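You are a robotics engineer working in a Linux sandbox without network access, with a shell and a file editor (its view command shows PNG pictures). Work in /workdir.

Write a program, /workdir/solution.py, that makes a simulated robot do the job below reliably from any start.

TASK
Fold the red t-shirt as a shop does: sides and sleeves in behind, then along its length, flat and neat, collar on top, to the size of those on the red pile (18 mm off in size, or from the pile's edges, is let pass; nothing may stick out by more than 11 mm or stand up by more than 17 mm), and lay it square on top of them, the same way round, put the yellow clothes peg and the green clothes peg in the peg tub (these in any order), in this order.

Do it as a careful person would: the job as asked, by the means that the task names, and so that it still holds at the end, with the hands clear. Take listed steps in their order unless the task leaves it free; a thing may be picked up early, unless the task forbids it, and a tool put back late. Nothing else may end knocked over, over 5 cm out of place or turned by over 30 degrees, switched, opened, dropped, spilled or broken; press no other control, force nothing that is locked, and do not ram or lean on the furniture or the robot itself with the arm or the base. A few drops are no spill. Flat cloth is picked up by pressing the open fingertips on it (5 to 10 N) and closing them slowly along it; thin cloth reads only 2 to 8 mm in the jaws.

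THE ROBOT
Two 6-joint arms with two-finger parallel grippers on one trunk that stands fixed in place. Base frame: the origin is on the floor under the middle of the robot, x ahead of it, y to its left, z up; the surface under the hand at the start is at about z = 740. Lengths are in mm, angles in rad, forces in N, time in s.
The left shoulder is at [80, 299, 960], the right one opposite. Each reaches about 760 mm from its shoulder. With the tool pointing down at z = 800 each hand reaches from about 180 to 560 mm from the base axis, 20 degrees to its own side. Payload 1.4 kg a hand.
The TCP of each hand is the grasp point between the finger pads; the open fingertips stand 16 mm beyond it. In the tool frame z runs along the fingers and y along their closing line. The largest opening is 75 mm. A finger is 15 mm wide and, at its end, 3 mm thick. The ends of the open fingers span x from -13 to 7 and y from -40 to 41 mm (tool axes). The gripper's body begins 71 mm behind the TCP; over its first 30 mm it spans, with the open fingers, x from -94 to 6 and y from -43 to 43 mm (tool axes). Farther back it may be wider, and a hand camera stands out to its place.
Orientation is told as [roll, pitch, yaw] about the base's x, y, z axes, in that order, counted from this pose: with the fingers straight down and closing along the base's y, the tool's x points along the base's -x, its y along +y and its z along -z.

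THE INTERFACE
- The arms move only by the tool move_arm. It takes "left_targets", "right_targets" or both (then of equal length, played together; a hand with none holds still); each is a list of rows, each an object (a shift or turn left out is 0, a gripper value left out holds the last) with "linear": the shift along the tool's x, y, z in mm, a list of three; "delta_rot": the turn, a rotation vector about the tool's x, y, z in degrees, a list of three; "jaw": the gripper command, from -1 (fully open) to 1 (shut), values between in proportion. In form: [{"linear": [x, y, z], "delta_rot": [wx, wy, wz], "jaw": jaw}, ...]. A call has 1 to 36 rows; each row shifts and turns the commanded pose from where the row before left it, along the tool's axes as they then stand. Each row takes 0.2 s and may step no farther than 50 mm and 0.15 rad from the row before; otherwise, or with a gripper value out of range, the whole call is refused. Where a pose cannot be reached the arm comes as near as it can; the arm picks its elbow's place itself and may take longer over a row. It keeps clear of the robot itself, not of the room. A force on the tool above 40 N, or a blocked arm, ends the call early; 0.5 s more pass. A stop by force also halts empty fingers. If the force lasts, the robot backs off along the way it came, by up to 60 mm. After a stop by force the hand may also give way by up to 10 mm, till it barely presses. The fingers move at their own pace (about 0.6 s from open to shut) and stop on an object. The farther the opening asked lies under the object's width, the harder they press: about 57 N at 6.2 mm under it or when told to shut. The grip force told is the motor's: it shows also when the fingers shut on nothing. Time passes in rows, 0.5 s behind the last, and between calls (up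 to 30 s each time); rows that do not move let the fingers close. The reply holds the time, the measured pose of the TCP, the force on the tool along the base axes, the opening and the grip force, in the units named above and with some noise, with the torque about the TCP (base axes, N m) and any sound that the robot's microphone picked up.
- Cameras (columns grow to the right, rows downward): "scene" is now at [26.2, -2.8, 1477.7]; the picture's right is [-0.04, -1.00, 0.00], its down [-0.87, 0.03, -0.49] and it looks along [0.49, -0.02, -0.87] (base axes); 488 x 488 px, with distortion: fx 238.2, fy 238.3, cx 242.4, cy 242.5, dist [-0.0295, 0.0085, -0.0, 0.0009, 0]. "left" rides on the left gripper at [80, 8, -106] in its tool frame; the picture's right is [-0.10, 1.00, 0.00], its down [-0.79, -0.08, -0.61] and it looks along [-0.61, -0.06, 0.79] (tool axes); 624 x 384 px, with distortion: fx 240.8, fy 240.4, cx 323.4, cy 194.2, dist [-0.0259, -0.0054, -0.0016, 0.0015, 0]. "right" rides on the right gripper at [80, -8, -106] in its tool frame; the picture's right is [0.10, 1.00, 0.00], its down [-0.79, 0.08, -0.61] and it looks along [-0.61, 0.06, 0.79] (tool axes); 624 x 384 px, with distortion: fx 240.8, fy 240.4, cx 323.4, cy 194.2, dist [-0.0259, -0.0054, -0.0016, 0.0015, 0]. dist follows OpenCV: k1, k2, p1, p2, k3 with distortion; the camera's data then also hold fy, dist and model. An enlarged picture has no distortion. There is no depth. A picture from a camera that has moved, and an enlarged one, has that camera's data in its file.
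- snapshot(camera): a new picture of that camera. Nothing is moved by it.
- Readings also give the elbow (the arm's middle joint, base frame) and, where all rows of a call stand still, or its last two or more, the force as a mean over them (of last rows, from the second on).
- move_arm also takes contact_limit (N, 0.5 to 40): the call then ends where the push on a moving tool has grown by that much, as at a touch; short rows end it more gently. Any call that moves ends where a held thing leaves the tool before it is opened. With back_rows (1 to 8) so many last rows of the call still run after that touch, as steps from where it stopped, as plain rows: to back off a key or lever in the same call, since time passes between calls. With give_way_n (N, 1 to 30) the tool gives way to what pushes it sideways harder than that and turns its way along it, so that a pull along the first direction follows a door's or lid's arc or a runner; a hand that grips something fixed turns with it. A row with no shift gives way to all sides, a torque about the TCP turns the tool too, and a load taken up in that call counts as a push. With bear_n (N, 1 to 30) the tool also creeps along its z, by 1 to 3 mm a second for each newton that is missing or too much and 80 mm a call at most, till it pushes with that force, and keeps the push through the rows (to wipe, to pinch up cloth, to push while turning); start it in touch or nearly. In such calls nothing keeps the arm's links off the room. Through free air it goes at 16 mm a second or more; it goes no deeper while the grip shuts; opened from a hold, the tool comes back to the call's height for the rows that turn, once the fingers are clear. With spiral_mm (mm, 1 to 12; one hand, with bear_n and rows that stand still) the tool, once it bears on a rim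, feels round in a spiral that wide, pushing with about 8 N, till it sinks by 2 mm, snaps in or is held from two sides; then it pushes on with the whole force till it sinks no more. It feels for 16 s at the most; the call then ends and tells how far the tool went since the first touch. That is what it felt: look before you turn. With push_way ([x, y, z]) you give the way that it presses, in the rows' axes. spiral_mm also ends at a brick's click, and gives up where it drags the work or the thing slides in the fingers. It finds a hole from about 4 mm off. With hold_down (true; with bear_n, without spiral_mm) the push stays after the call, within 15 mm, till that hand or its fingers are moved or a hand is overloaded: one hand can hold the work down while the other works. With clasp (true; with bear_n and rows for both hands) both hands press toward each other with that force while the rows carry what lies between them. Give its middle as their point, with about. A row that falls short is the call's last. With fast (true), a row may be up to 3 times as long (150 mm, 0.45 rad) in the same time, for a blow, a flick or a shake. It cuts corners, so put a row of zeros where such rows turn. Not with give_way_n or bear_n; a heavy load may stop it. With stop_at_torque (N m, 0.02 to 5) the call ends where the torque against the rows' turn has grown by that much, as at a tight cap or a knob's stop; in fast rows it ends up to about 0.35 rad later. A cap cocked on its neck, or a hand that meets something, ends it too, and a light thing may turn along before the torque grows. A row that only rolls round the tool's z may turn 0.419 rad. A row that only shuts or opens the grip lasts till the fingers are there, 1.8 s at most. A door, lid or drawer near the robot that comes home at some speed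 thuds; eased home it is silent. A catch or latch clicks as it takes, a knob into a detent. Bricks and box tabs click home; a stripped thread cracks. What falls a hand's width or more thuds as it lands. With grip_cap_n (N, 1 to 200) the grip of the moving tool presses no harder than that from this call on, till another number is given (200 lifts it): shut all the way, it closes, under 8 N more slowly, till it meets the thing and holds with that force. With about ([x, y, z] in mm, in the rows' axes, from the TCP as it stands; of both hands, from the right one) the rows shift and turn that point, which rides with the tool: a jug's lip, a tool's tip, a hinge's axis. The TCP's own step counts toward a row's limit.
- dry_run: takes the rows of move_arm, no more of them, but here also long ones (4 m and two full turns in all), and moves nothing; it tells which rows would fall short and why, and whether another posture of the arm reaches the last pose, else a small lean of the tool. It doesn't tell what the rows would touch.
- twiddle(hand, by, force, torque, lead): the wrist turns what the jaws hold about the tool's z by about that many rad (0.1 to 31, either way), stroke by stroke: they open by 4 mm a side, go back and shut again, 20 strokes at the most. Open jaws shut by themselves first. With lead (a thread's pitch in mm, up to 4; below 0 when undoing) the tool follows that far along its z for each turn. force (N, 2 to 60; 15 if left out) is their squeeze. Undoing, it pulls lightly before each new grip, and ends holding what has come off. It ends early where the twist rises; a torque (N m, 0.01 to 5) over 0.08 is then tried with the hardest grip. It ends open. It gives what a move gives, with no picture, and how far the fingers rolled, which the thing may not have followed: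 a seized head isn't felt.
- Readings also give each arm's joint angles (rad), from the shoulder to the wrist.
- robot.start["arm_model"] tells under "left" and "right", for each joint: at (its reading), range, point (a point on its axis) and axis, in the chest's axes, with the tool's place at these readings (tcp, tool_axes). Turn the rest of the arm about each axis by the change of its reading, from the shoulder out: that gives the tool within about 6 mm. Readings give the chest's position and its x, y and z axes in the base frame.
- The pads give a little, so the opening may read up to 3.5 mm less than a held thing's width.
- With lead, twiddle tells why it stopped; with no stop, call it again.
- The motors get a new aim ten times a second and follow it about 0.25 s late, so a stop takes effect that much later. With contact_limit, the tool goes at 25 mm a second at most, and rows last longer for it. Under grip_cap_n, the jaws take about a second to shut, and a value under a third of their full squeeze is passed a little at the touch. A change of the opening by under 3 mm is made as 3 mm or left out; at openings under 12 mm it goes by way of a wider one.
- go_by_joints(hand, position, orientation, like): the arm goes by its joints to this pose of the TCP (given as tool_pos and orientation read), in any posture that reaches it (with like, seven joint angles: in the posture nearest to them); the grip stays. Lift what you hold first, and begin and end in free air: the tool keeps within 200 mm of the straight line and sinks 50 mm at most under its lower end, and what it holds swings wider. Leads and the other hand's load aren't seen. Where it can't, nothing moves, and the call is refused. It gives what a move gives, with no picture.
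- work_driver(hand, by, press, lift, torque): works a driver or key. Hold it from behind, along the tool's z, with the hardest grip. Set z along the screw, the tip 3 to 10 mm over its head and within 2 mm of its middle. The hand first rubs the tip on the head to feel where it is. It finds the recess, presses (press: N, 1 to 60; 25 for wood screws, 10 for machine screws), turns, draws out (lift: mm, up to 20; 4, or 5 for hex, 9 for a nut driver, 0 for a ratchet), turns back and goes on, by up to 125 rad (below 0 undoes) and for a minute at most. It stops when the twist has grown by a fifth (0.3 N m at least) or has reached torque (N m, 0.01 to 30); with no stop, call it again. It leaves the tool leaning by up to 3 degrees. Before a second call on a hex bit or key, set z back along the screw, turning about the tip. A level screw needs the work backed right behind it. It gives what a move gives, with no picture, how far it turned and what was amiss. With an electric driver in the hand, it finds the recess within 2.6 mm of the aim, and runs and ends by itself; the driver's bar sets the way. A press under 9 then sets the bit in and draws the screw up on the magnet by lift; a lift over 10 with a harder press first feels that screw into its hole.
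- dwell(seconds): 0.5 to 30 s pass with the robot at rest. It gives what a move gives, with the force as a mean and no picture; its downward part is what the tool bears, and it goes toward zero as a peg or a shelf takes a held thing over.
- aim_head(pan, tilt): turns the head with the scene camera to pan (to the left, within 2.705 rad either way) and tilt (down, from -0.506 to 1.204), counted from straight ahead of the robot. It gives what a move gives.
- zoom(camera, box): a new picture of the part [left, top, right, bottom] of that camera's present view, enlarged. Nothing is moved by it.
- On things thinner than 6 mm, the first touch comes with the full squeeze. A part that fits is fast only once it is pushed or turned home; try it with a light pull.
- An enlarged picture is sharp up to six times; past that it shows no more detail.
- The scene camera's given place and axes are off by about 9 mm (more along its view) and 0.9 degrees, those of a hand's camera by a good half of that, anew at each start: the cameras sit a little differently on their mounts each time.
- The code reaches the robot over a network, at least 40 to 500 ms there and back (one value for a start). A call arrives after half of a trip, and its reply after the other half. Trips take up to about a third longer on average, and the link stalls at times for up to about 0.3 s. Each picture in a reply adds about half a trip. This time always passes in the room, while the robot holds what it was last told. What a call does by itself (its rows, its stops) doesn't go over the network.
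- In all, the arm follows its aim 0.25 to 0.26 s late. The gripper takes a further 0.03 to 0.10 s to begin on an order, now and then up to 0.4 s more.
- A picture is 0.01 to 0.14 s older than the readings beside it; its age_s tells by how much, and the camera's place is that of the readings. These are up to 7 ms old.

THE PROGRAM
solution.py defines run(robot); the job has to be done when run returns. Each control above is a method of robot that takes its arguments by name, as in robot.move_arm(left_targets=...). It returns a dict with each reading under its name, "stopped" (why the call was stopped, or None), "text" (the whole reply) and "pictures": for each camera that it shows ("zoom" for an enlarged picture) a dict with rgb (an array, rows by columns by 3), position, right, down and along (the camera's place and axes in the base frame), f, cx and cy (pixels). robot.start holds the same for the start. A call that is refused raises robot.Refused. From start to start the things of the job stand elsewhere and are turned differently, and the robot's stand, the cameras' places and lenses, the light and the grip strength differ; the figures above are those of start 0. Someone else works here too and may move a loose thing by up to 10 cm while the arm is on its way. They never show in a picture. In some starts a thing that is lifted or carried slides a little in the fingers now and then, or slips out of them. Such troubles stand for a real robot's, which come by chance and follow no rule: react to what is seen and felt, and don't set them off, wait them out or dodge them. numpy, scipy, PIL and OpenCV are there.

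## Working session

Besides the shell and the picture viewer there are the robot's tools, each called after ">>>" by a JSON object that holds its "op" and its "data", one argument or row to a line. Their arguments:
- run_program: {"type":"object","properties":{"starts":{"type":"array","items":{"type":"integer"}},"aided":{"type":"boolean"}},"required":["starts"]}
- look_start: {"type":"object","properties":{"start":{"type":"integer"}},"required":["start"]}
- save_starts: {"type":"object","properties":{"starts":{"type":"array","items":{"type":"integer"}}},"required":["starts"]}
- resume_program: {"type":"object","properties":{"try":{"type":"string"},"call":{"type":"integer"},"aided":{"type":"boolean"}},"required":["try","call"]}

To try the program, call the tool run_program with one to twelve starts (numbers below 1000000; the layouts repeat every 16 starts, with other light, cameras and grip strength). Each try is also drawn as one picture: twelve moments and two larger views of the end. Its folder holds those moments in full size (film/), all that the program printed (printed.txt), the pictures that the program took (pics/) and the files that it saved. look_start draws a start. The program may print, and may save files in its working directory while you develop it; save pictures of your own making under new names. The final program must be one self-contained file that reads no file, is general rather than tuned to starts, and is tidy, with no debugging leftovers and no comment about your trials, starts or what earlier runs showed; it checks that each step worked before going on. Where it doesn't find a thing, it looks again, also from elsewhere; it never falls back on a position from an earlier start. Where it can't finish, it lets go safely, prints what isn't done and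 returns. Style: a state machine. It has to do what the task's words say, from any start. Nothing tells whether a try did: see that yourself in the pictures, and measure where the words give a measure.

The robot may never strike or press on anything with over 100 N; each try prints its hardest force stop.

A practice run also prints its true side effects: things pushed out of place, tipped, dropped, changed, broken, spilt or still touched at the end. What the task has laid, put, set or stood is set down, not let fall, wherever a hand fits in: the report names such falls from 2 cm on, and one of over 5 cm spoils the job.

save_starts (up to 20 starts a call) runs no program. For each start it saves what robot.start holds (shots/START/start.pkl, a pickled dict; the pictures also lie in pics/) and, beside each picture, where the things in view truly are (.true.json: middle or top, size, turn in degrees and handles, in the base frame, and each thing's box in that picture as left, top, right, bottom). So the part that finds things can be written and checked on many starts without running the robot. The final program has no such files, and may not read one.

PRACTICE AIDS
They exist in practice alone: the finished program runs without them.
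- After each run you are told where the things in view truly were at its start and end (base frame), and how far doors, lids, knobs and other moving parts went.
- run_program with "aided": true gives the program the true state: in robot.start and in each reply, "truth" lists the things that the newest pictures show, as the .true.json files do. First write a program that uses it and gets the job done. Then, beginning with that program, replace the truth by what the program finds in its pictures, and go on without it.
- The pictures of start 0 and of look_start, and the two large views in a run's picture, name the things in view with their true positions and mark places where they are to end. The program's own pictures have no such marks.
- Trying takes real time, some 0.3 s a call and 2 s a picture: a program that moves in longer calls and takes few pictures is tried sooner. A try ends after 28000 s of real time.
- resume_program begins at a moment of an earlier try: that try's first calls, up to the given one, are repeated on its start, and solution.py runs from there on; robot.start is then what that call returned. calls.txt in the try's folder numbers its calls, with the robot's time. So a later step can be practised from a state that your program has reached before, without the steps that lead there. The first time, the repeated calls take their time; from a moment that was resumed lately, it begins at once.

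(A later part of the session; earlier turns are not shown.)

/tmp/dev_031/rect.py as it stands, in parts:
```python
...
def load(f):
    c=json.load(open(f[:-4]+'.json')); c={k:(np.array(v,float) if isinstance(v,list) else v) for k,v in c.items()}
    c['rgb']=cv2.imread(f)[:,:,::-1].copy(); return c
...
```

View /tmp/a.png

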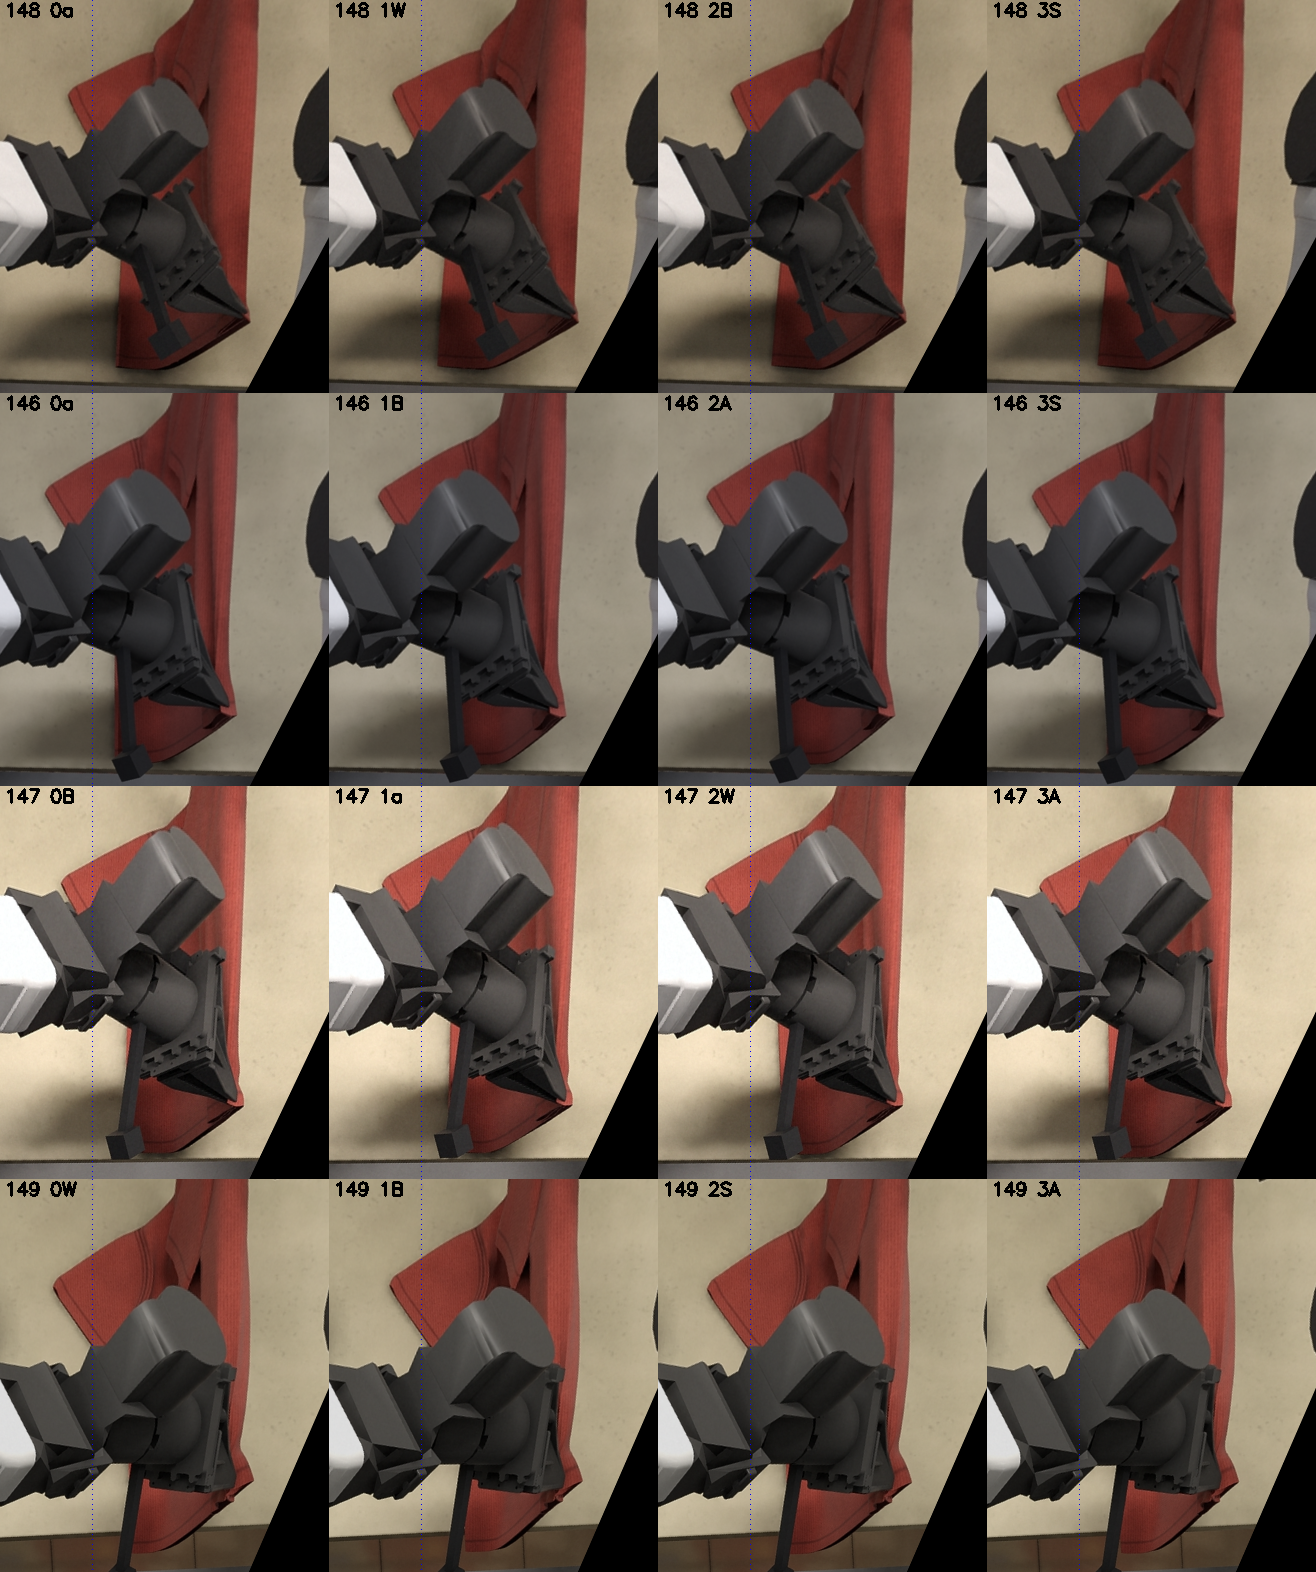

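View /tmp/c.png

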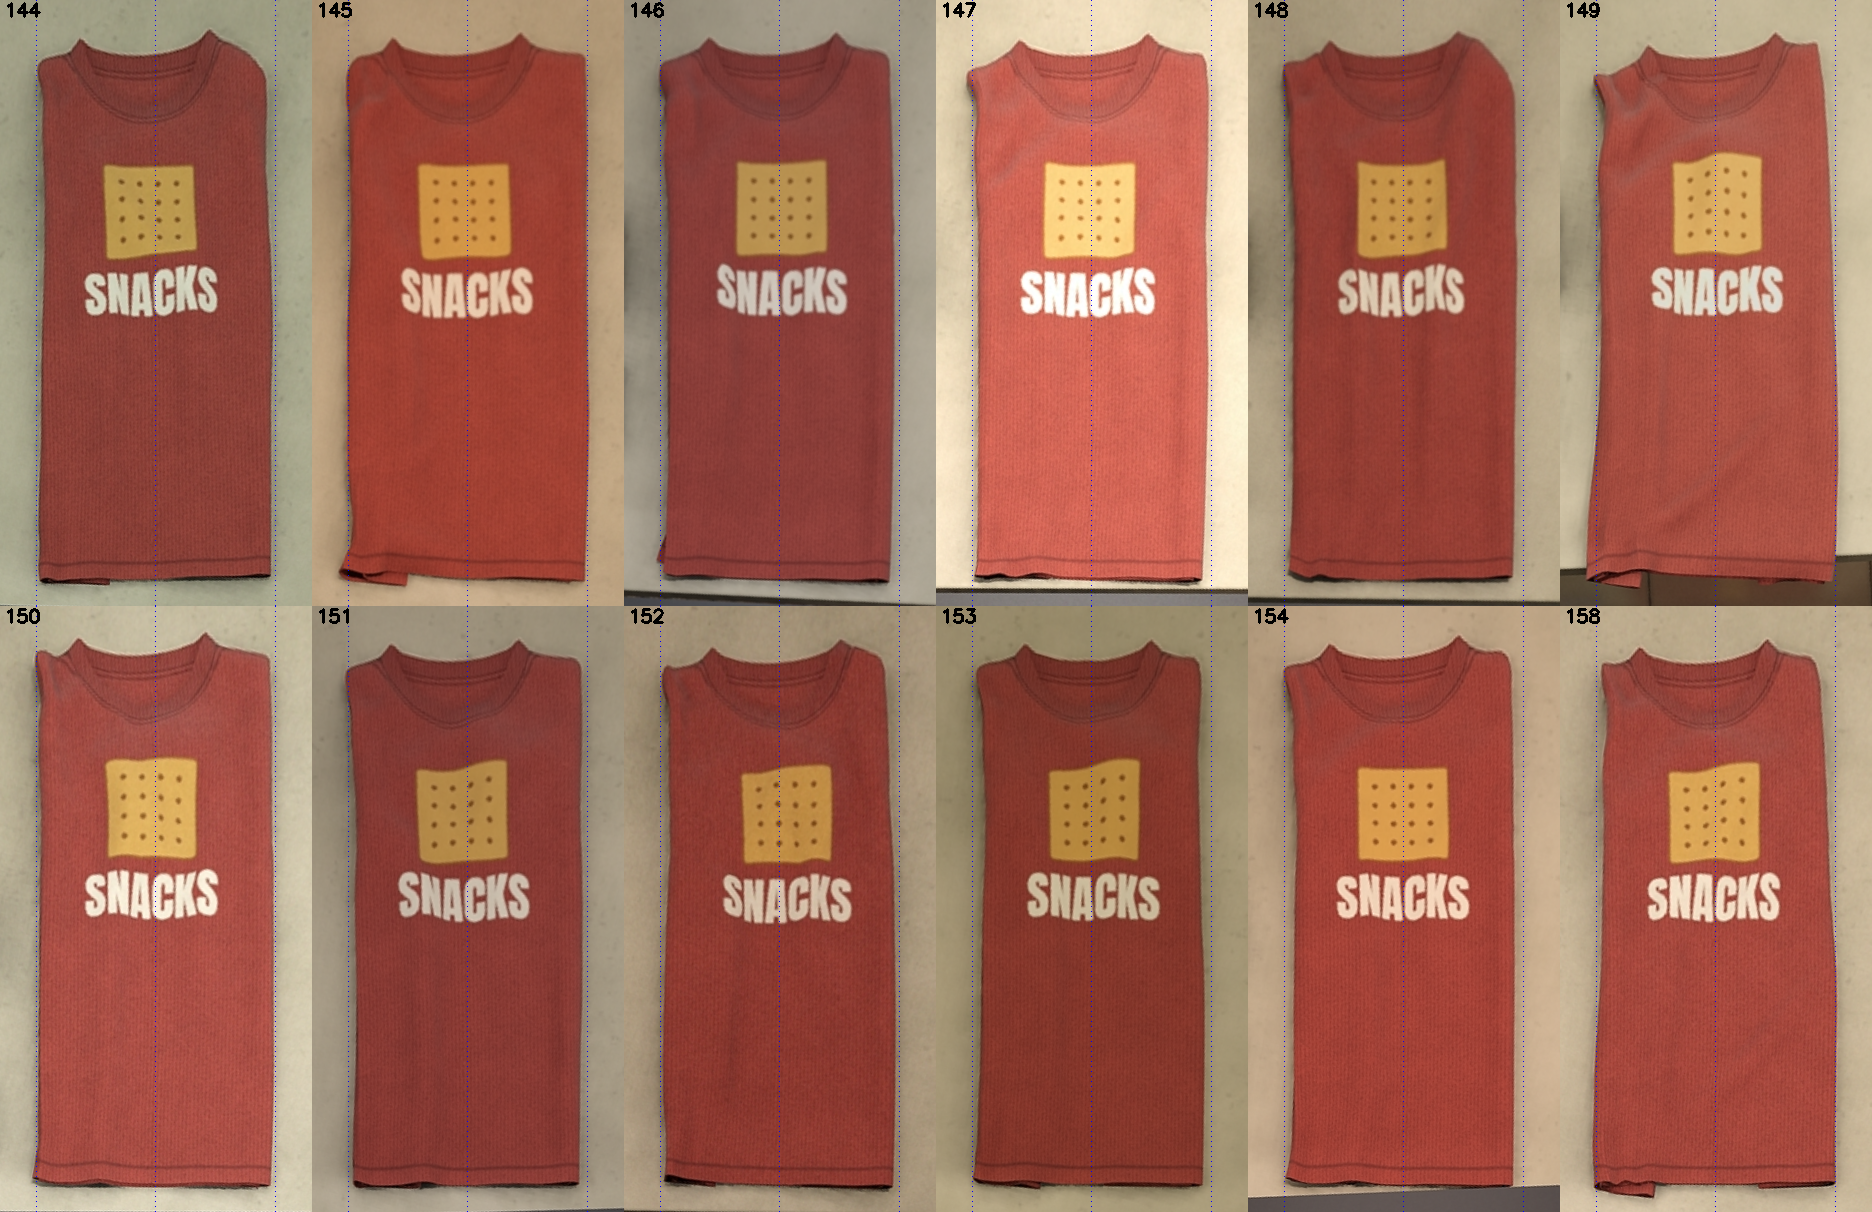

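```bash
cd /workdir; for s in 144 145 146 147 148 149 150 151 152 153 154 158; do echo "$s $(grep -B400 '===== take_middle' runs/041_start$s/log.txt | grep 'seen v.._pile' | tail -1 | grep -o 'ERR.*\] -\?[0-9.]* ' | cut -c1-28) $(grep packet runs/041_start$s/log.txt) $(grep -o 'comb [0-9]*' runs/041_start$s/log.txt | head -1) $(grep -c 'barred' runs/041_start$s/log.txt)"; done; python3 - <<'E'
import pickle,glob,json
for f in sorted(glob.glob('/workdir/shots/8/pics/*.true.json')):
    for t in json.load(open(f))['things']:
        if 'shirt' in t['name']: print(t)
    break
E
```

```text
144 ERR [ 0.  -0.2] -0.5  packet [-131.7 -104.4] [125.3 110.3] [257.  214.7] print [-36.   10.9] comb 30 0
145 ERR [0.7 0.7] -0.5  packet [-131.6 -124.2] [119.8 110.6] [251.4 234.8] print [-33.3   2. ] comb 0 0
146 ERR [-0.4  0.3] -0.6  packet [-137.6 -108. ] [109.7 114.8] [247.3 222.8] print [-42.6   6.2] comb 30 0
147 ERR [0.2 0.9] -0.1  packet [-131.8 -111. ] [125.4 114.7] [257.2 225.7] print [-26.3   2.5] comb 0 0
148 ERR [-0.  0.] -0.0  packet [-130.5 -113.4] [128.2 110.3] [258.7 223.7] print [-28.7   1. ] comb 0 0
149 ERR [ 0.4 -0. ] 0.2  packet [-134.3 -111.4] [119.4 113. ] [253.7 224.3] print [-42.2  -4.3] comb 30 0
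150 ERR [-3.1  0.7] -0.4  packet [-133.7 -113.4] [118.  112.2] [251.7 225.6] print [-36.8   7.2] comb 0 0
151 ERR [0.4 0.7] -0.8  packet [-143.  -104.9] [109.7 122.1] [252.7 226.9] print [-47.5  15.3] comb 30 0
152 ERR [0.1 0.7] -0.0  packet [-123.  -118.7] [127.4 112.1] [250.3 230.8] print [-27.  -2.] comb 0 0
153 ERR [-0.8  1.1] -0.9  packet [-127.8 -112.9] [122.8 110.1] [250.6 223. ] print [-26.2  -8.6] comb 0 0
154 ERR [-2.3  0.8] -0.4  packet [-129.3 -104.8] [123.6 111.2] [252.9 216. ] print [-29.   12.6] comb 0 0
158 ERR [-0.2  0.9] -0.7  packet [-136.7 -108.4] [118.9 114.3] [255.6 222.7] print [-43.4   9.4] comb 30 0
{'name': 'red t-shirt', 'centre': [494.0, -95.0, 742.0], 'corners': [[621.0, -370.0, 743.0], [621.0, 179.0, 743.0], [234.0, 87.0, 742.0], [234.0, -277.0, 743.0]], 'top_z': 747.0, 'own_corners': [[234.0, 87.0, 742.0], [234.0, -277.0, 743.0], [621.0, -370.0, 743.0], [621.0, 179.0, 743.0]], 'lies_open': 1.0, 'neck': [718.0, -95.0, 742.0], 'box': [-19, 53, 299, 279]}
{'name': 'folded red t-shirt', 'centre': [361.0, -420.0, 771.0], 'size': [215.0, 244.0, 21.0], 'yaw': -88.0, 'tilt': 0, 'foot_top_z': [761.0, 781.0], 'box': [-22, 165, 35, 233]}
```

```bash
cd /workdir/dev; ls; wc -l f1_core* f2_see* f3_hands* f4_job*; cat mk.py; cat f4_job*
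```

```text
build.py
cal.py
cal2.pkl
cal2.py
cal3.py
cal4.py
clear.py
clear2.py
devlog.py
e1.py
e10.py
e11.py
e12.py
e13.py
e14.py
e15.py
e2.py
e3.py
e4.py
e5.py
e6.py
e7.py
e8.py
e9.py
f1_core.py
f2_see.py
f3_hands.py
f4_job.py
fake.py
kin.py
lanev.py
layouts.py
ld.py
lib0.py
lib1.py
log.txt
m2.py
mk.py
mont.py
o_base.py
o_cyc.py
o_dry.py
o_dry2.py
o_lay.py
o_lay2.py
o_plain.py
o_var.py
old
onpile.py
p1_core.py
p2_cloth.py
piles.py
rect.py
sides.py
strips.py
sumr.py
t_bow.py
t_cal.py
t_col.py
t_end.py
t_fake.py
t_ik.py
t_pile.py
t_probe.py
t_push.py
t_reach.py
t_reg.py
t_see.py
t_sh.py
t_sleeve.py
t_strip.py
t_turn.py
tmpl.py
tops.py
  723 f1_core.py
  223 f2_see.py
  354 f3_hands.py
  432 f4_job.py
 1732 total
"""mk.py [OVERLAY [RUN STEP]...] : solution.py from the parts; without an overlay the final form"""
import sys,glob,pickle,base64,zlib,os,re
D='/workdir/dev/'
text=''.join(open(D+p+'.py').read() for p in ('f1_core','f2_see','f3_hands','f4_job'))
if len(sys.argv)<2:
    text=''.join(l for l in text.splitlines(True) if not l.rstrip().endswith('# DEV'))
else:
    S=[]
    for run,step in zip(sys.argv[2::2],sys.argv[3::2]):
        out=[]
        for d in sorted(glob.glob(f'/workdir/runs/{run}*'),key=lambda d:int(re.findall(r'\d+',d)[-1])):
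            f=f'{d}/state_{step}.pkl'
            if not os.path.exists(f): continue
            s=pickle.load(open(f,'rb')); s['step']=step
            moves=[int(l.split()[0]) for l in open(d+'/calls.txt') if l.split()[-1] in('move_arm','dwell','aim_head') and int(l.split()[0])<=s['n']]
            s['n']=moves[-1]; S.append(s); out.append(f"{os.path.basename(d)}:{s['n']}")
        print(step,*out)
    text+=open(D+'o_base.py').read()+f"\nSAVED = pickle.loads(zlib.decompress(base64.b64decode({base64.b64encode(zlib.compress(pickle.dumps(S)))!r})))\n"+open(D+sys.argv[1]+'.py').read()
open('/workdir/solution.py','w').write(text)


# ---------------------------------------------------------------- the job

PARK = {"left": (np.array([290.0, 230, 930]), attitude(-0.2)), "right": (np.array([230.0, -540, 930]), attitude(-0.9))}
COLLAR_PART = 250.0     # from the collar to the cross fold
RIDGE = 44.0            # of the cloth on each side of the cross fold, this much stands between the fingers
INSIDE = 48.0           # the cross fold is pinched this far from the edges
INWARD = 0.3            # fingers tipped toward each other by this much keep the hanging sides folded
CREEP = 0.018           # on a pile that is pushed, a shirt creeps ahead by this share of the way
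FETCH_FORCE = 13.0
UNDONE = {"shirt": "the shirt is not folded and laid on the pile", "pile": "the pile is not back in its place",
          **{colour: f"the {colour} peg is not in the tub" for colour in PEGS}}


class Job:
    """The steps of the job. Each raises Trouble if it finds that it has not worked."""

    def __init__(self, robot):
        self.body = Body(robot)
        self.eyes = Eyes(self.body)
        self.left, self.right = self.body.arms["left"], self.body.arms["right"]
        self.shirt = self.home = self.pile = self.tub = self.lane = self.strip = self.load = None
        self.fold = self.hold = None
        self.pegs, self.push_height = {}, PUSH_HEIGHT
        self.undone = {"shirt", *PEGS}

    # ------------------------------------------------------------ looking

    def park(self, sides=SIDES):
        self.body.travel({side: PARK[side] for side in sides})

    def gather(self):
        """Draws in a hand that stands far out to its side, so that it does not sweep the room on its way to the table."""
        for (side, arm), sign in zip(self.body.arms.items(), SIGNS):
            (point, tool), parked = arm.goal(), arm.outward(PARK[side][0])
            if sign * (arm.outward(point) - parked) > 0.6:
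                for angle in (arm.outward(point), parked):
                    self.body.travel({side: (at(arm.base + 180 * heading(angle), TABLE + 220), tool)})

    def views(self, side, spots, depth, margin):
        """The scene camera's view of some spots, then a hand camera's from over each, with the scene's between."""
        for spot in spots:
            yield self.eyes.close_up(spots, margin)
            try:
                yield self.eyes.look_at(side, at(spot, TABLE + 20), depth)
            except Barred:
                continue

    def seek(self, name, find, views):
        for view in views:
            found = find(view)
            seen(name, view, found)  # DEV
            if found is not None:
                return found
        raise Trouble(f"the {name} is not to be seen")

    def left_views(self):
        side = 240 if self.tub is None else max(240, self.tub.origin[1] + 40)
        if self.left.goal()[0][2] < TABLE + 130:
            yield self.eyes.hand_view("left")
        yield from self.views("left", [(300, 200), (480, 190), (260, 90), (330, side), (560, 80)], 380, 190)

    def see_tub(self):
        self.tub = self.seek("tub", find_tub, self.left_views())

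    def see_peg(self, colour):
        self.pegs[colour] = self.seek(colour + " peg", lambda view: find_peg(view, colour), self.left_views())

    def pile_views(self, middle):
        return self.views("right", middle + np.array([[0, 0], [-70, 0], [70, 40]]), 400, 150)

    def see_pile(self, middle):
        """Finds the pile near a point: by its own top shirt, or by the print of the shirt laid on it."""
        def find(view):
            if self.load:
                return find_loaded_pile(view, self.load, Frame(middle, self.pile.angle))
            return find_pile(view, self.strip.frame if self.strip else self.shirt)

        self.park()
        self.pile = self.seek("pile", find, self.pile_views(middle))

    # ------------------------------------------------------------ getting ready

    def calibrate(self):
        """Finds the spread shirt, and on it how the arms and the cameras truly stand."""
        body, eyes = self.body, self.eyes
        self.gather()
        self.park()
        aims = ((-0.3, 1.0), (-0.1, 1.1), (-0.5, 0.9))
        shirt = self.seek("spread shirt", find_flat_shirt, (eyes.aim(*aim) for aim in aims))
        overview, middle, shots = eyes.close_up(shirt.world(SHIRT)), shirt.origin[1], []
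        for side, corners in (("right", ((320, max(middle - 250, -480)), (600, 0))),
                              ("left", ((310, -190), (540, min(middle + 330, 170))))):
            arm = body.arms[side]
            for pose in survey_poses(arm, shirt, *corners, 12):
                try:
                    body.travel({side: pose}, {side: OPEN})
                except Barred:
                    continue
                shots.append((side, arm.joints, eyes.hand_picture(side)))
            self.park([side])
            eyes.fit_mount(side, [picture for hand, _, picture in shots if hand == side])
        self.shirt, misfits = eyes.fit_arms(shots, shirt)
        log('misfit', misfits, 'shirt', self.shirt.origin, np.degrees(self.shirt.angle))  # DEV
        if np.median(misfits) > 9:
            raise Trouble("the hands' pictures of the shirt do not agree")
        eyes.fit_scene(overview, self.shirt)
        eyes.scene()

    def survey(self):
        """Finds the pile and the tub, and picks a lane for the folding that both hands reach."""
        self.see_pile(self.shirt.world([170, -400]))
        self.home = self.pile
        self.see_tub()
        left_edge = min(17, rim(self.tub, TUB)[:, 1].min() - 30)
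        hem = max(205, self.shirt.origin[0] - 45)
        slant = (hem - 205) / 500
        self.lane = Frame((hem, left_edge - STRIP_WIDTH / 2 + 200 * slant), -slant)

    def clear_lane(self):
        """Sets aside any peg that lies in the lane."""
        def gap(peg):
            return room(self.lane.place(Frame((245, 0), 0)), (510, STRIP_WIDTH), rim(peg, PEG))

        for colour in PEGS:
            self.see_peg(colour)
        for colour in PEGS:
            if gap(self.pegs[colour]) > 16:
                continue
            others = np.vstack([rim(self.tub, TUB)] + [rim(self.pegs[c], PEG) for c in PEGS if c != colour])
            nearest = np.clip(self.shirt.origin[0], 235, 268) + 45
            spots = [Frame(xy, 0) for xy in product(np.arange(nearest, 420, 10),
                                                    self.tub.origin[1] + np.arange(-100, 135, 10))]
            spot = max(spots, key=lambda s: min(gap(s) - 10, room(s, (90, 50), others), 25)
                       - 0.02 * distance(s, self.pegs[colour]))
            self.move_peg(colour, lambda _: spot, TABLE)
            if gap(self.pegs[colour]) < 10:
                raise Trouble(f"the {colour} peg still lies in the way")

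    # ------------------------------------------------------------ the shirt

    def take_shirt(self):
        """Pinches the line of the left fold: the left hand at the hem, the right hand at the shoulder."""
        body, left, right = self.body, self.left, self.right
        self.park()
        shirt, share = fit_pattern(self.eyes.close_up(self.shirt.world(SHIRT), 110), Outline([SHIRT]), self.shirt, 120)
        log('shirt again', self.shirt.local(shirt.origin), np.degrees(shirt.angle - self.shirt.angle), share)  # DEV
        if share > 0.5 and distance(shirt, self.shirt) > 8:
            self.shirt = shirt
        shirt, top, us = self.shirt, np.array([450, STRIP_WIDTH / 2]), np.arange(13, 46, 4.0)
        hem = us[pinch_up(body, "left", [shirt.world([u, top[1]]) for u in us], shirt.angle, 0.9)]
        ridge = left.goal()[1].T @ at(heading(shirt.angle), 0)
        point = at(np.maximum(left.goal()[0][:2] + [3, 0], [215, -np.inf]), CLOTH + 30)
        body.glide({"left": (point, attitude(self.shirt.angle, -0.3, -0.7))})
        for _ in range(4):
            pull = next(d for d in range(400) if right.range_to(shirt.world(top - [d, 0])) < 632)
            if not pull:
                break
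            point, shirt = self.draw_nearer(point, shirt, top, pull + 12)
        shoulder = shirt.world(top)
        for lean in (-0.9, -1.05, None):
            try:
                pinch_up(body, "right", [shoulder], 0.7 * right.outward(shoulder) + 0.3 * shirt.angle)
                break
            except Barred:
                if lean is None:
                    raise
                body.glide({"left": (left.goal()[0] + [0, 12, 0], attitude(self.shirt.angle, -0.3, lean))})
        self.fold = SideFold(body, self.lane, (hem, top[0]), ridge)

    def draw_nearer(self, point, shirt, top, pull):
        """Draws the shirt by its hem, back and then up, and looks where its shoulder has come to."""
        heights = np.arange(330.0)
        hanging = np.sqrt(heights ** 2 + 340 * heights)
        gains = hanging - 170 * np.arcsinh(hanging / 170)
        back = min(pull, point[0] - 215)
        height = np.interp(np.interp(point[2] - CLOTH, heights, gains) + pull - back, gains, heights)
        point = at(point[:2] - [back, 0], CLOTH + height)
        self.body.glide({"left": (point, attitude(self.shirt.angle, -0.3, -0.7))})
        guess = shirt.place(Frame((-pull, 0), 0))
        outward = self.right.outward(guess.world(top))
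        self.body.travel({"right": (at(guess.world(top) - 100 * heading(outward - 0.1), CLOTH + 130),
                                    attitude(outward - 0.2, 0.2))})
        corner = Outline([SHIRT], lambda u, v: (u > 300) & (v > 50))
        shirt, share = fit_pattern(self.eyes.hand_view("right"), corner, guess, 70, 0.4)
        log('upper', point, guess.world(top), shirt.world(top), np.degrees(shirt.angle), share)  # DEV
        return point, shirt if share > 0.3 else guess

    def fold_sides(self):
        """Hangs the shirt from the left fold and lays it down to and fro, so that both sides come to lie behind."""
        fold = self.fold
        fold.sweep(fold.hang, 15, (0, 0, -0.7), (0.3, 0.5, 0))
        fold.sweep(fold.lay_side, 10, (0, -0.1, -0.95), (0.15, 0.5, 0))
        fold.sweep(fold.lay_front, 13, (0, -0.4, -0.3), (0.3, 0.55, -0.2), straight=0)
        withdraw(self.body, SIDES)
        self.see_strip()

    def see_strip(self):
        self.park()
        view = self.eyes.close_up(self.lane.world(rectangle(500, 260) + [250, 0]))
        self.strip = strip = Strip(view, self.lane, self.pile)
        seen('strip', view, strip.frame); log('strip widths', strip.widths, 'length', strip.length, strip.collar, 'edges', strip.edges(245))  # DEV
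        if strip.length < 440 or strip.widths.min() < 160 or strip.widths.max() > 250:
            raise Trouble("the sides of the shirt did not fold in")

    def fetch_pile(self):
        """Slides the pile up beside the shirt, where both hands reach over it."""
        outline = self.strip.frame.world(self.strip.outline)
        goal = Frame((max(335, self.shirt.origin[0] + 55), 0), max(self.strip.frame.angle, 0) + 0.05)
        beside = goal.local(outline)
        goal = goal.place(Frame((0, beside[np.abs(beside[:, 0]) < 140, 1].min() - PILE[1] / 2 - 14), 0))
        if "pile" not in self.undone:
            self.see_pile(self.pile.origin)
            self.home = self.pile
            self.undone.add("pile")
        for attempt in range(5):
            off = goal.relate(self.pile)
            log('pile off', off.origin, np.degrees(off.angle))  # DEV
            if attempt and abs(off.origin[0]) < 10 and -12 < off.origin[1] < 10 and abs(off.angle) < 0.07:
                return
            aim = goal.place(Frame((0, -min(4, distance(goal, self.pile) / 40)), 0))
            slide(self.body, self.pile, aim, PILE_TOP, FETCH_FORCE)
            self.see_pile(aim.origin)
        if distance(goal, self.pile) > 30:
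            raise Trouble("the pile does not come beside the shirt")

    def take_middle(self):
        """Pinches up all layers across the middle of the strip; the first pinch only raises the ridge."""
        body, frame, u = self.body, self.strip.frame, self.strip.collar - COLLAR_PART
        edges = self.strip.edges(u)
        half = max(np.ptp(edges) / 2 - INSIDE, 48)
        line = frame.place(Frame((u, edges.mean()), 0))
        poses = {side: (at(line.world([0, sign * half]), CLOTH + 5), attitude(line.angle - sign * np.pi / 2, 0.5))
                 for side, sign in zip(SIDES, SIGNS)}
        body.travel({s: (poses[s][0] + at(25 * sign * line.axes[1], 90), poses[s][1]) for s, sign in zip(SIDES, SIGNS)})
        for attempt, force in enumerate((8, 10, 10)):
            pinch(body, poses, 66, force)
            log('grip widths', [arm.width for arm in body.arms.values()])  # DEV
            if attempt and all(arm.holds(5.7 if attempt == 1 else 4.5) for arm in body.arms.values()):
                self.hold = Hold(body, line)
                return
            body.grip(SIDES, 66)
        raise Trouble("the pinch does not take all layers of the shirt")

    def lay_on_pile(self):
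        """Lifts the strip by its middle, so that it doubles, and lays it on the pile from the collar end on."""
        creep = CREEP * self.pile.local(self.home.origin)
        hold, pile, hang = self.hold, self.pile.place(Frame(-creep - [0, 3], 0.03)), COLLAR_PART - RIDGE
        line, collar = Frame(hold.knot[:2], hold.knot[3]), PILE[0] / 2 + 14

        def over_lane(u, height, trail, inward):
            return [*line.world([u, 0]), TABLE + height, line.angle, trail, inward * INWARD]

        def over_pile(back, height, trail, inward):
            return [*pile.world([collar - back * hang, 0]), PILE_TOP + height * hang, pile.angle, trail, inward * INWARD]

        back = max(-200, 245 - line.origin[0])
        hold.move([over_lane(-40, 90, 0.1, 0.3), over_lane(back + 60, 130, 0.2, 0.5), over_lane(back, 130, 0.3, 0.5)], 24)
        hold.move([over_lane(back + 90, 235, 0.2, 1), over_lane(back + 110, 281, 0.2, 1)], 24)
        shot(self, 'c2')  # DEV
        hold.move([over_pile(0.08, 1.17, 0.3, 1), over_pile(-0.07, 1.15, 0.3, 1)], 22)
        shot(self, 'c3')  # DEV
        hold.move([over_pile(*knot) for knot in ((-0.04, 1.0, 0.3, 1), (0.26, 0.885, 0.3, 1), (0.61, 0.6, 0.35, 0.8),
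                                                 (0.91, 0.25, 0.35, 0.3), (1.04, 0.05, 0.35, 0))], 16)
        hold.release()

    def check_shirt(self):
        """Measures the folded shirt against the pile."""
        self.park()
        pile = self.pile
        self.load = self.seek("shirt's print", lambda view: find_load(view, pile), self.pile_views(pile.origin))
        view = self.eyes.close_up(pile.world(rectangle(*PILE)), 50)
        seen('load', view, pile)  # DEV
        outline = pile.local(cloth_outline(view, PILE_TOP + 8))
        log('packet', outline.min(axis=0), outline.max(axis=0), np.ptp(outline, axis=0), 'print', self.load.points.mean(axis=0))  # DEV
        if ((np.abs(outline).max(axis=0) > np.divide(PILE, 2) + 22).any()
                or np.abs(self.load.points.mean(axis=0) - PILE_PRINT).max() > 28):
            raise Trouble("the shirt does not lie square on the pile")
        self.undone.discard("shirt")

    def return_pile(self):
        """Pushes the pile, with the shirt on it, back to where it stood."""
        self.see_pile(self.pile.origin)
        for _ in range(12):
            log('home off', self.home.relate(self.pile).origin, np.degrees(self.home.relate(self.pile).angle))  # DEV
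            if distance(self.home, self.pile) < 20:
                break
            try:
                self.pile = shove(self.body, self.pile, self.home, self.push_height)
            except Barred:
                log('shove barred')  # DEV
                break
            except Trouble:
                self.push_height += 3
                raise
            self.see_pile(self.pile.origin)
        if distance(self.home, self.pile) > 38 or abs(self.home.relate(self.pile).angle) > 0.4:
            raise Trouble("the pile is not back in its place")
        self.undone.discard("pile")

    # ------------------------------------------------------------ the pegs

    def take_peg(self, colour, goal, level):
        """Grips a peg, after a last look from just above it, and lifts it. Returns the hand's attitude on it."""
        body, arm = self.body, self.left
        for attempt in range(6):
            peg = self.pegs[colour]
            point, tool = peg_grip(body, peg, TUB_FLOOR if room(self.tub, TUB, peg.origin) < 0 else TABLE, goal, level)
            above = point + PEG_LIFT * UP, tool
            if attempt and np.less(stride(arm.goal(), above), (14, 0.25)).all():
                break
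            body.travel({"left": above}, {"left": 48})
            self.see_peg(colour)
        else:
            raise Trouble(f"the {colour} peg does not stay in view")
        log('peg pose', point, np.degrees(facing(tool)), tool[:, 2] * 100)  # DEV
        body.follow({"left": [(point + height * UP, tool) for height in (60, 45, 30, 18, 8, 0)]})
        err(body, "left")  # DEV
        body.grip(["left"], 0, grip_cap_n=PEG_GRIP)
        body.follow({"left": [(point + share * PEG_LIFT * UP, tool) for share in fractions(4)]})
        if not arm.holds(10):
            raise Trouble(f"the {colour} peg is not in the fingers")
        return unspun(tool)

    def move_peg(self, colour, find_goal, level):
        """Carries a peg low to a goal and sets it down there. find_goal is told whether to look afresh."""
        body, arm, goal = self.body, self.left, find_goal(False)
        grip = self.take_peg(colour, goal, level)
        for attempt in range(5):
            pose = peg_rest(arm, goal, level + 2, grip)[1]
            if pose is None:
                raise Trouble(f"the place for the {colour} peg is out of reach")
            point, tool = pose
            above = at(point, TABLE + 2 + PEG_LIFT), tool
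            if attempt and np.less(stride(arm.goal(), above), (12, 0.15)).all():
                break
            body.travel({"left": above})
            goal = find_goal(True)
            if not arm.holds(10):
                raise Trouble(f"the {colour} peg slipped out of the fingers")
        else:
            raise Trouble(f"the place for the {colour} peg does not stay in view")
        point = point + PEG[0] / 2 * abs((tool @ grip.T)[2, 0]) * UP
        body.follow({"left": [(point + share * (above[0] - point), tool) for share in (0.85, 0.66, 0.48, 0.3, 0.14, 0)]})
        err(body, "left")  # DEV
        body.grip(["left"], arm.width + 13, grip_cap_n=200)
        body.follow({"left": [(point + height * UP, tool) for height in (12, 30, 55, 85)]})
        self.see_peg(colour)

    def in_tub(self, colour):
        return bool((np.abs(self.tub.local(rim(self.pegs[colour], PEG))) < np.divide(TUB, 2) + 4).all())

    def berth(self, colour, afresh):
        """The place for a peg along one side of the tub: the side that the other peg leaves free."""
        if afresh:
            self.see_tub()
        other = next(self.pegs[c] for c in PEGS if c != colour)
        away = other.origin if room(self.tub, TUB, other.origin) < 0 else self.left.base
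        return self.tub.place(Frame((0, -np.copysign(16, self.tub.local(away)[1])), 0))

    def put_pegs(self):
        """Puts pegs in the tub till both are seen to lie there."""
        self.park()
        for moves in range(len(PEGS) + 1):
            self.see_tub()
            for colour in PEGS:
                self.see_peg(colour)
            outside = [colour for colour in PEGS if not self.in_tub(colour)]
            self.undone = self.undone.difference(PEGS).union(outside)
            if not outside:
                return
            if moves < len(PEGS):
                self.move_peg(outside[0], partial(self.berth, outside[0]), TUB_FLOOR)
        raise Trouble("a peg does not lie in the tub")

    # ------------------------------------------------------------ ending

    def let_go(self):
        """Sets down what the hands hold, opens them and takes them clear."""
        def ground(point, tool):
            lowest = min(0, ((HAND_PARTS[:, :3] - TIP) @ tool[2] - HAND_PARTS[:, 3] - 15).min())
            for frame, size, level in ((self.pile, np.add(PILE, 40), PILE_TOP + 12), (self.tub, np.add(TUB, 20), TUB_RIM)):
                if frame is not None and room(frame, size, point) < 0:
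                    return level - lowest
            return TABLE + 6 - lowest

        def shift(sides, height):
            goals = {side: self.body.arms[side].goal() for side in sides}
            if goals:
                self.body.glide({s: (at(point, height(point, tool)), tool) for s, (point, tool) in goals.items()})

        self.body.wait(0.6)
        holding = [side for side, arm in self.body.arms.items() if arm.holds()]
        for step in (lambda: shift(holding, ground), lambda: self.body.grip(SIDES, 45, grip_cap_n=200),
                     lambda: shift(SIDES, lambda point, _: max(point[2], TABLE + 150)),
                     lambda: self.park(["left"]), lambda: self.park(["right"])):
            try:
                step()
            except (Trouble, self.body.robot.Refused):
                continue


# state: (tries, the state that follows, the state to go on with when all tries have failed)
STATES = {
    "calibrate": (2, "survey", None),
    "survey": (2, "clear_lane", None),
    "clear_lane": (3, "take_shirt", "take_shirt"),
    "take_shirt": (2, "fold_sides", "put_pegs"),
    "fold_sides": (1, "fetch_pile", "put_pegs"),
    "fetch_pile": (2, "take_middle", "return_pile"),
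    "take_middle": (2, "lay_on_pile", "return_pile"),
    "lay_on_pile": (1, "check_shirt", "check_shirt"),
    "check_shirt": (1, "return_pile", "return_pile"),
    "return_pile": (3, "put_pegs", "put_pegs"),
    "put_pegs": (5, None, None),
}


def run(robot):
    job, state, failures = Job(robot), "calibrate", 0
    while state:
        tries, following, fallback = STATES[state]
        try:
            getattr(job, state)()
            state, failures = following, 0
        except (Trouble, robot.Refused) as trouble:
            print(f"{state}: {str(trouble)[:200]}")
            job.let_go()
            state, failures = (state, failures + 1) if failures + 1 < tries else (fallback, 0)
    job.let_go()
    print("Not done: " + "; ".join(UNDONE[part] for part in sorted(job.undone)) + "." if job.undone else "Done.")
```

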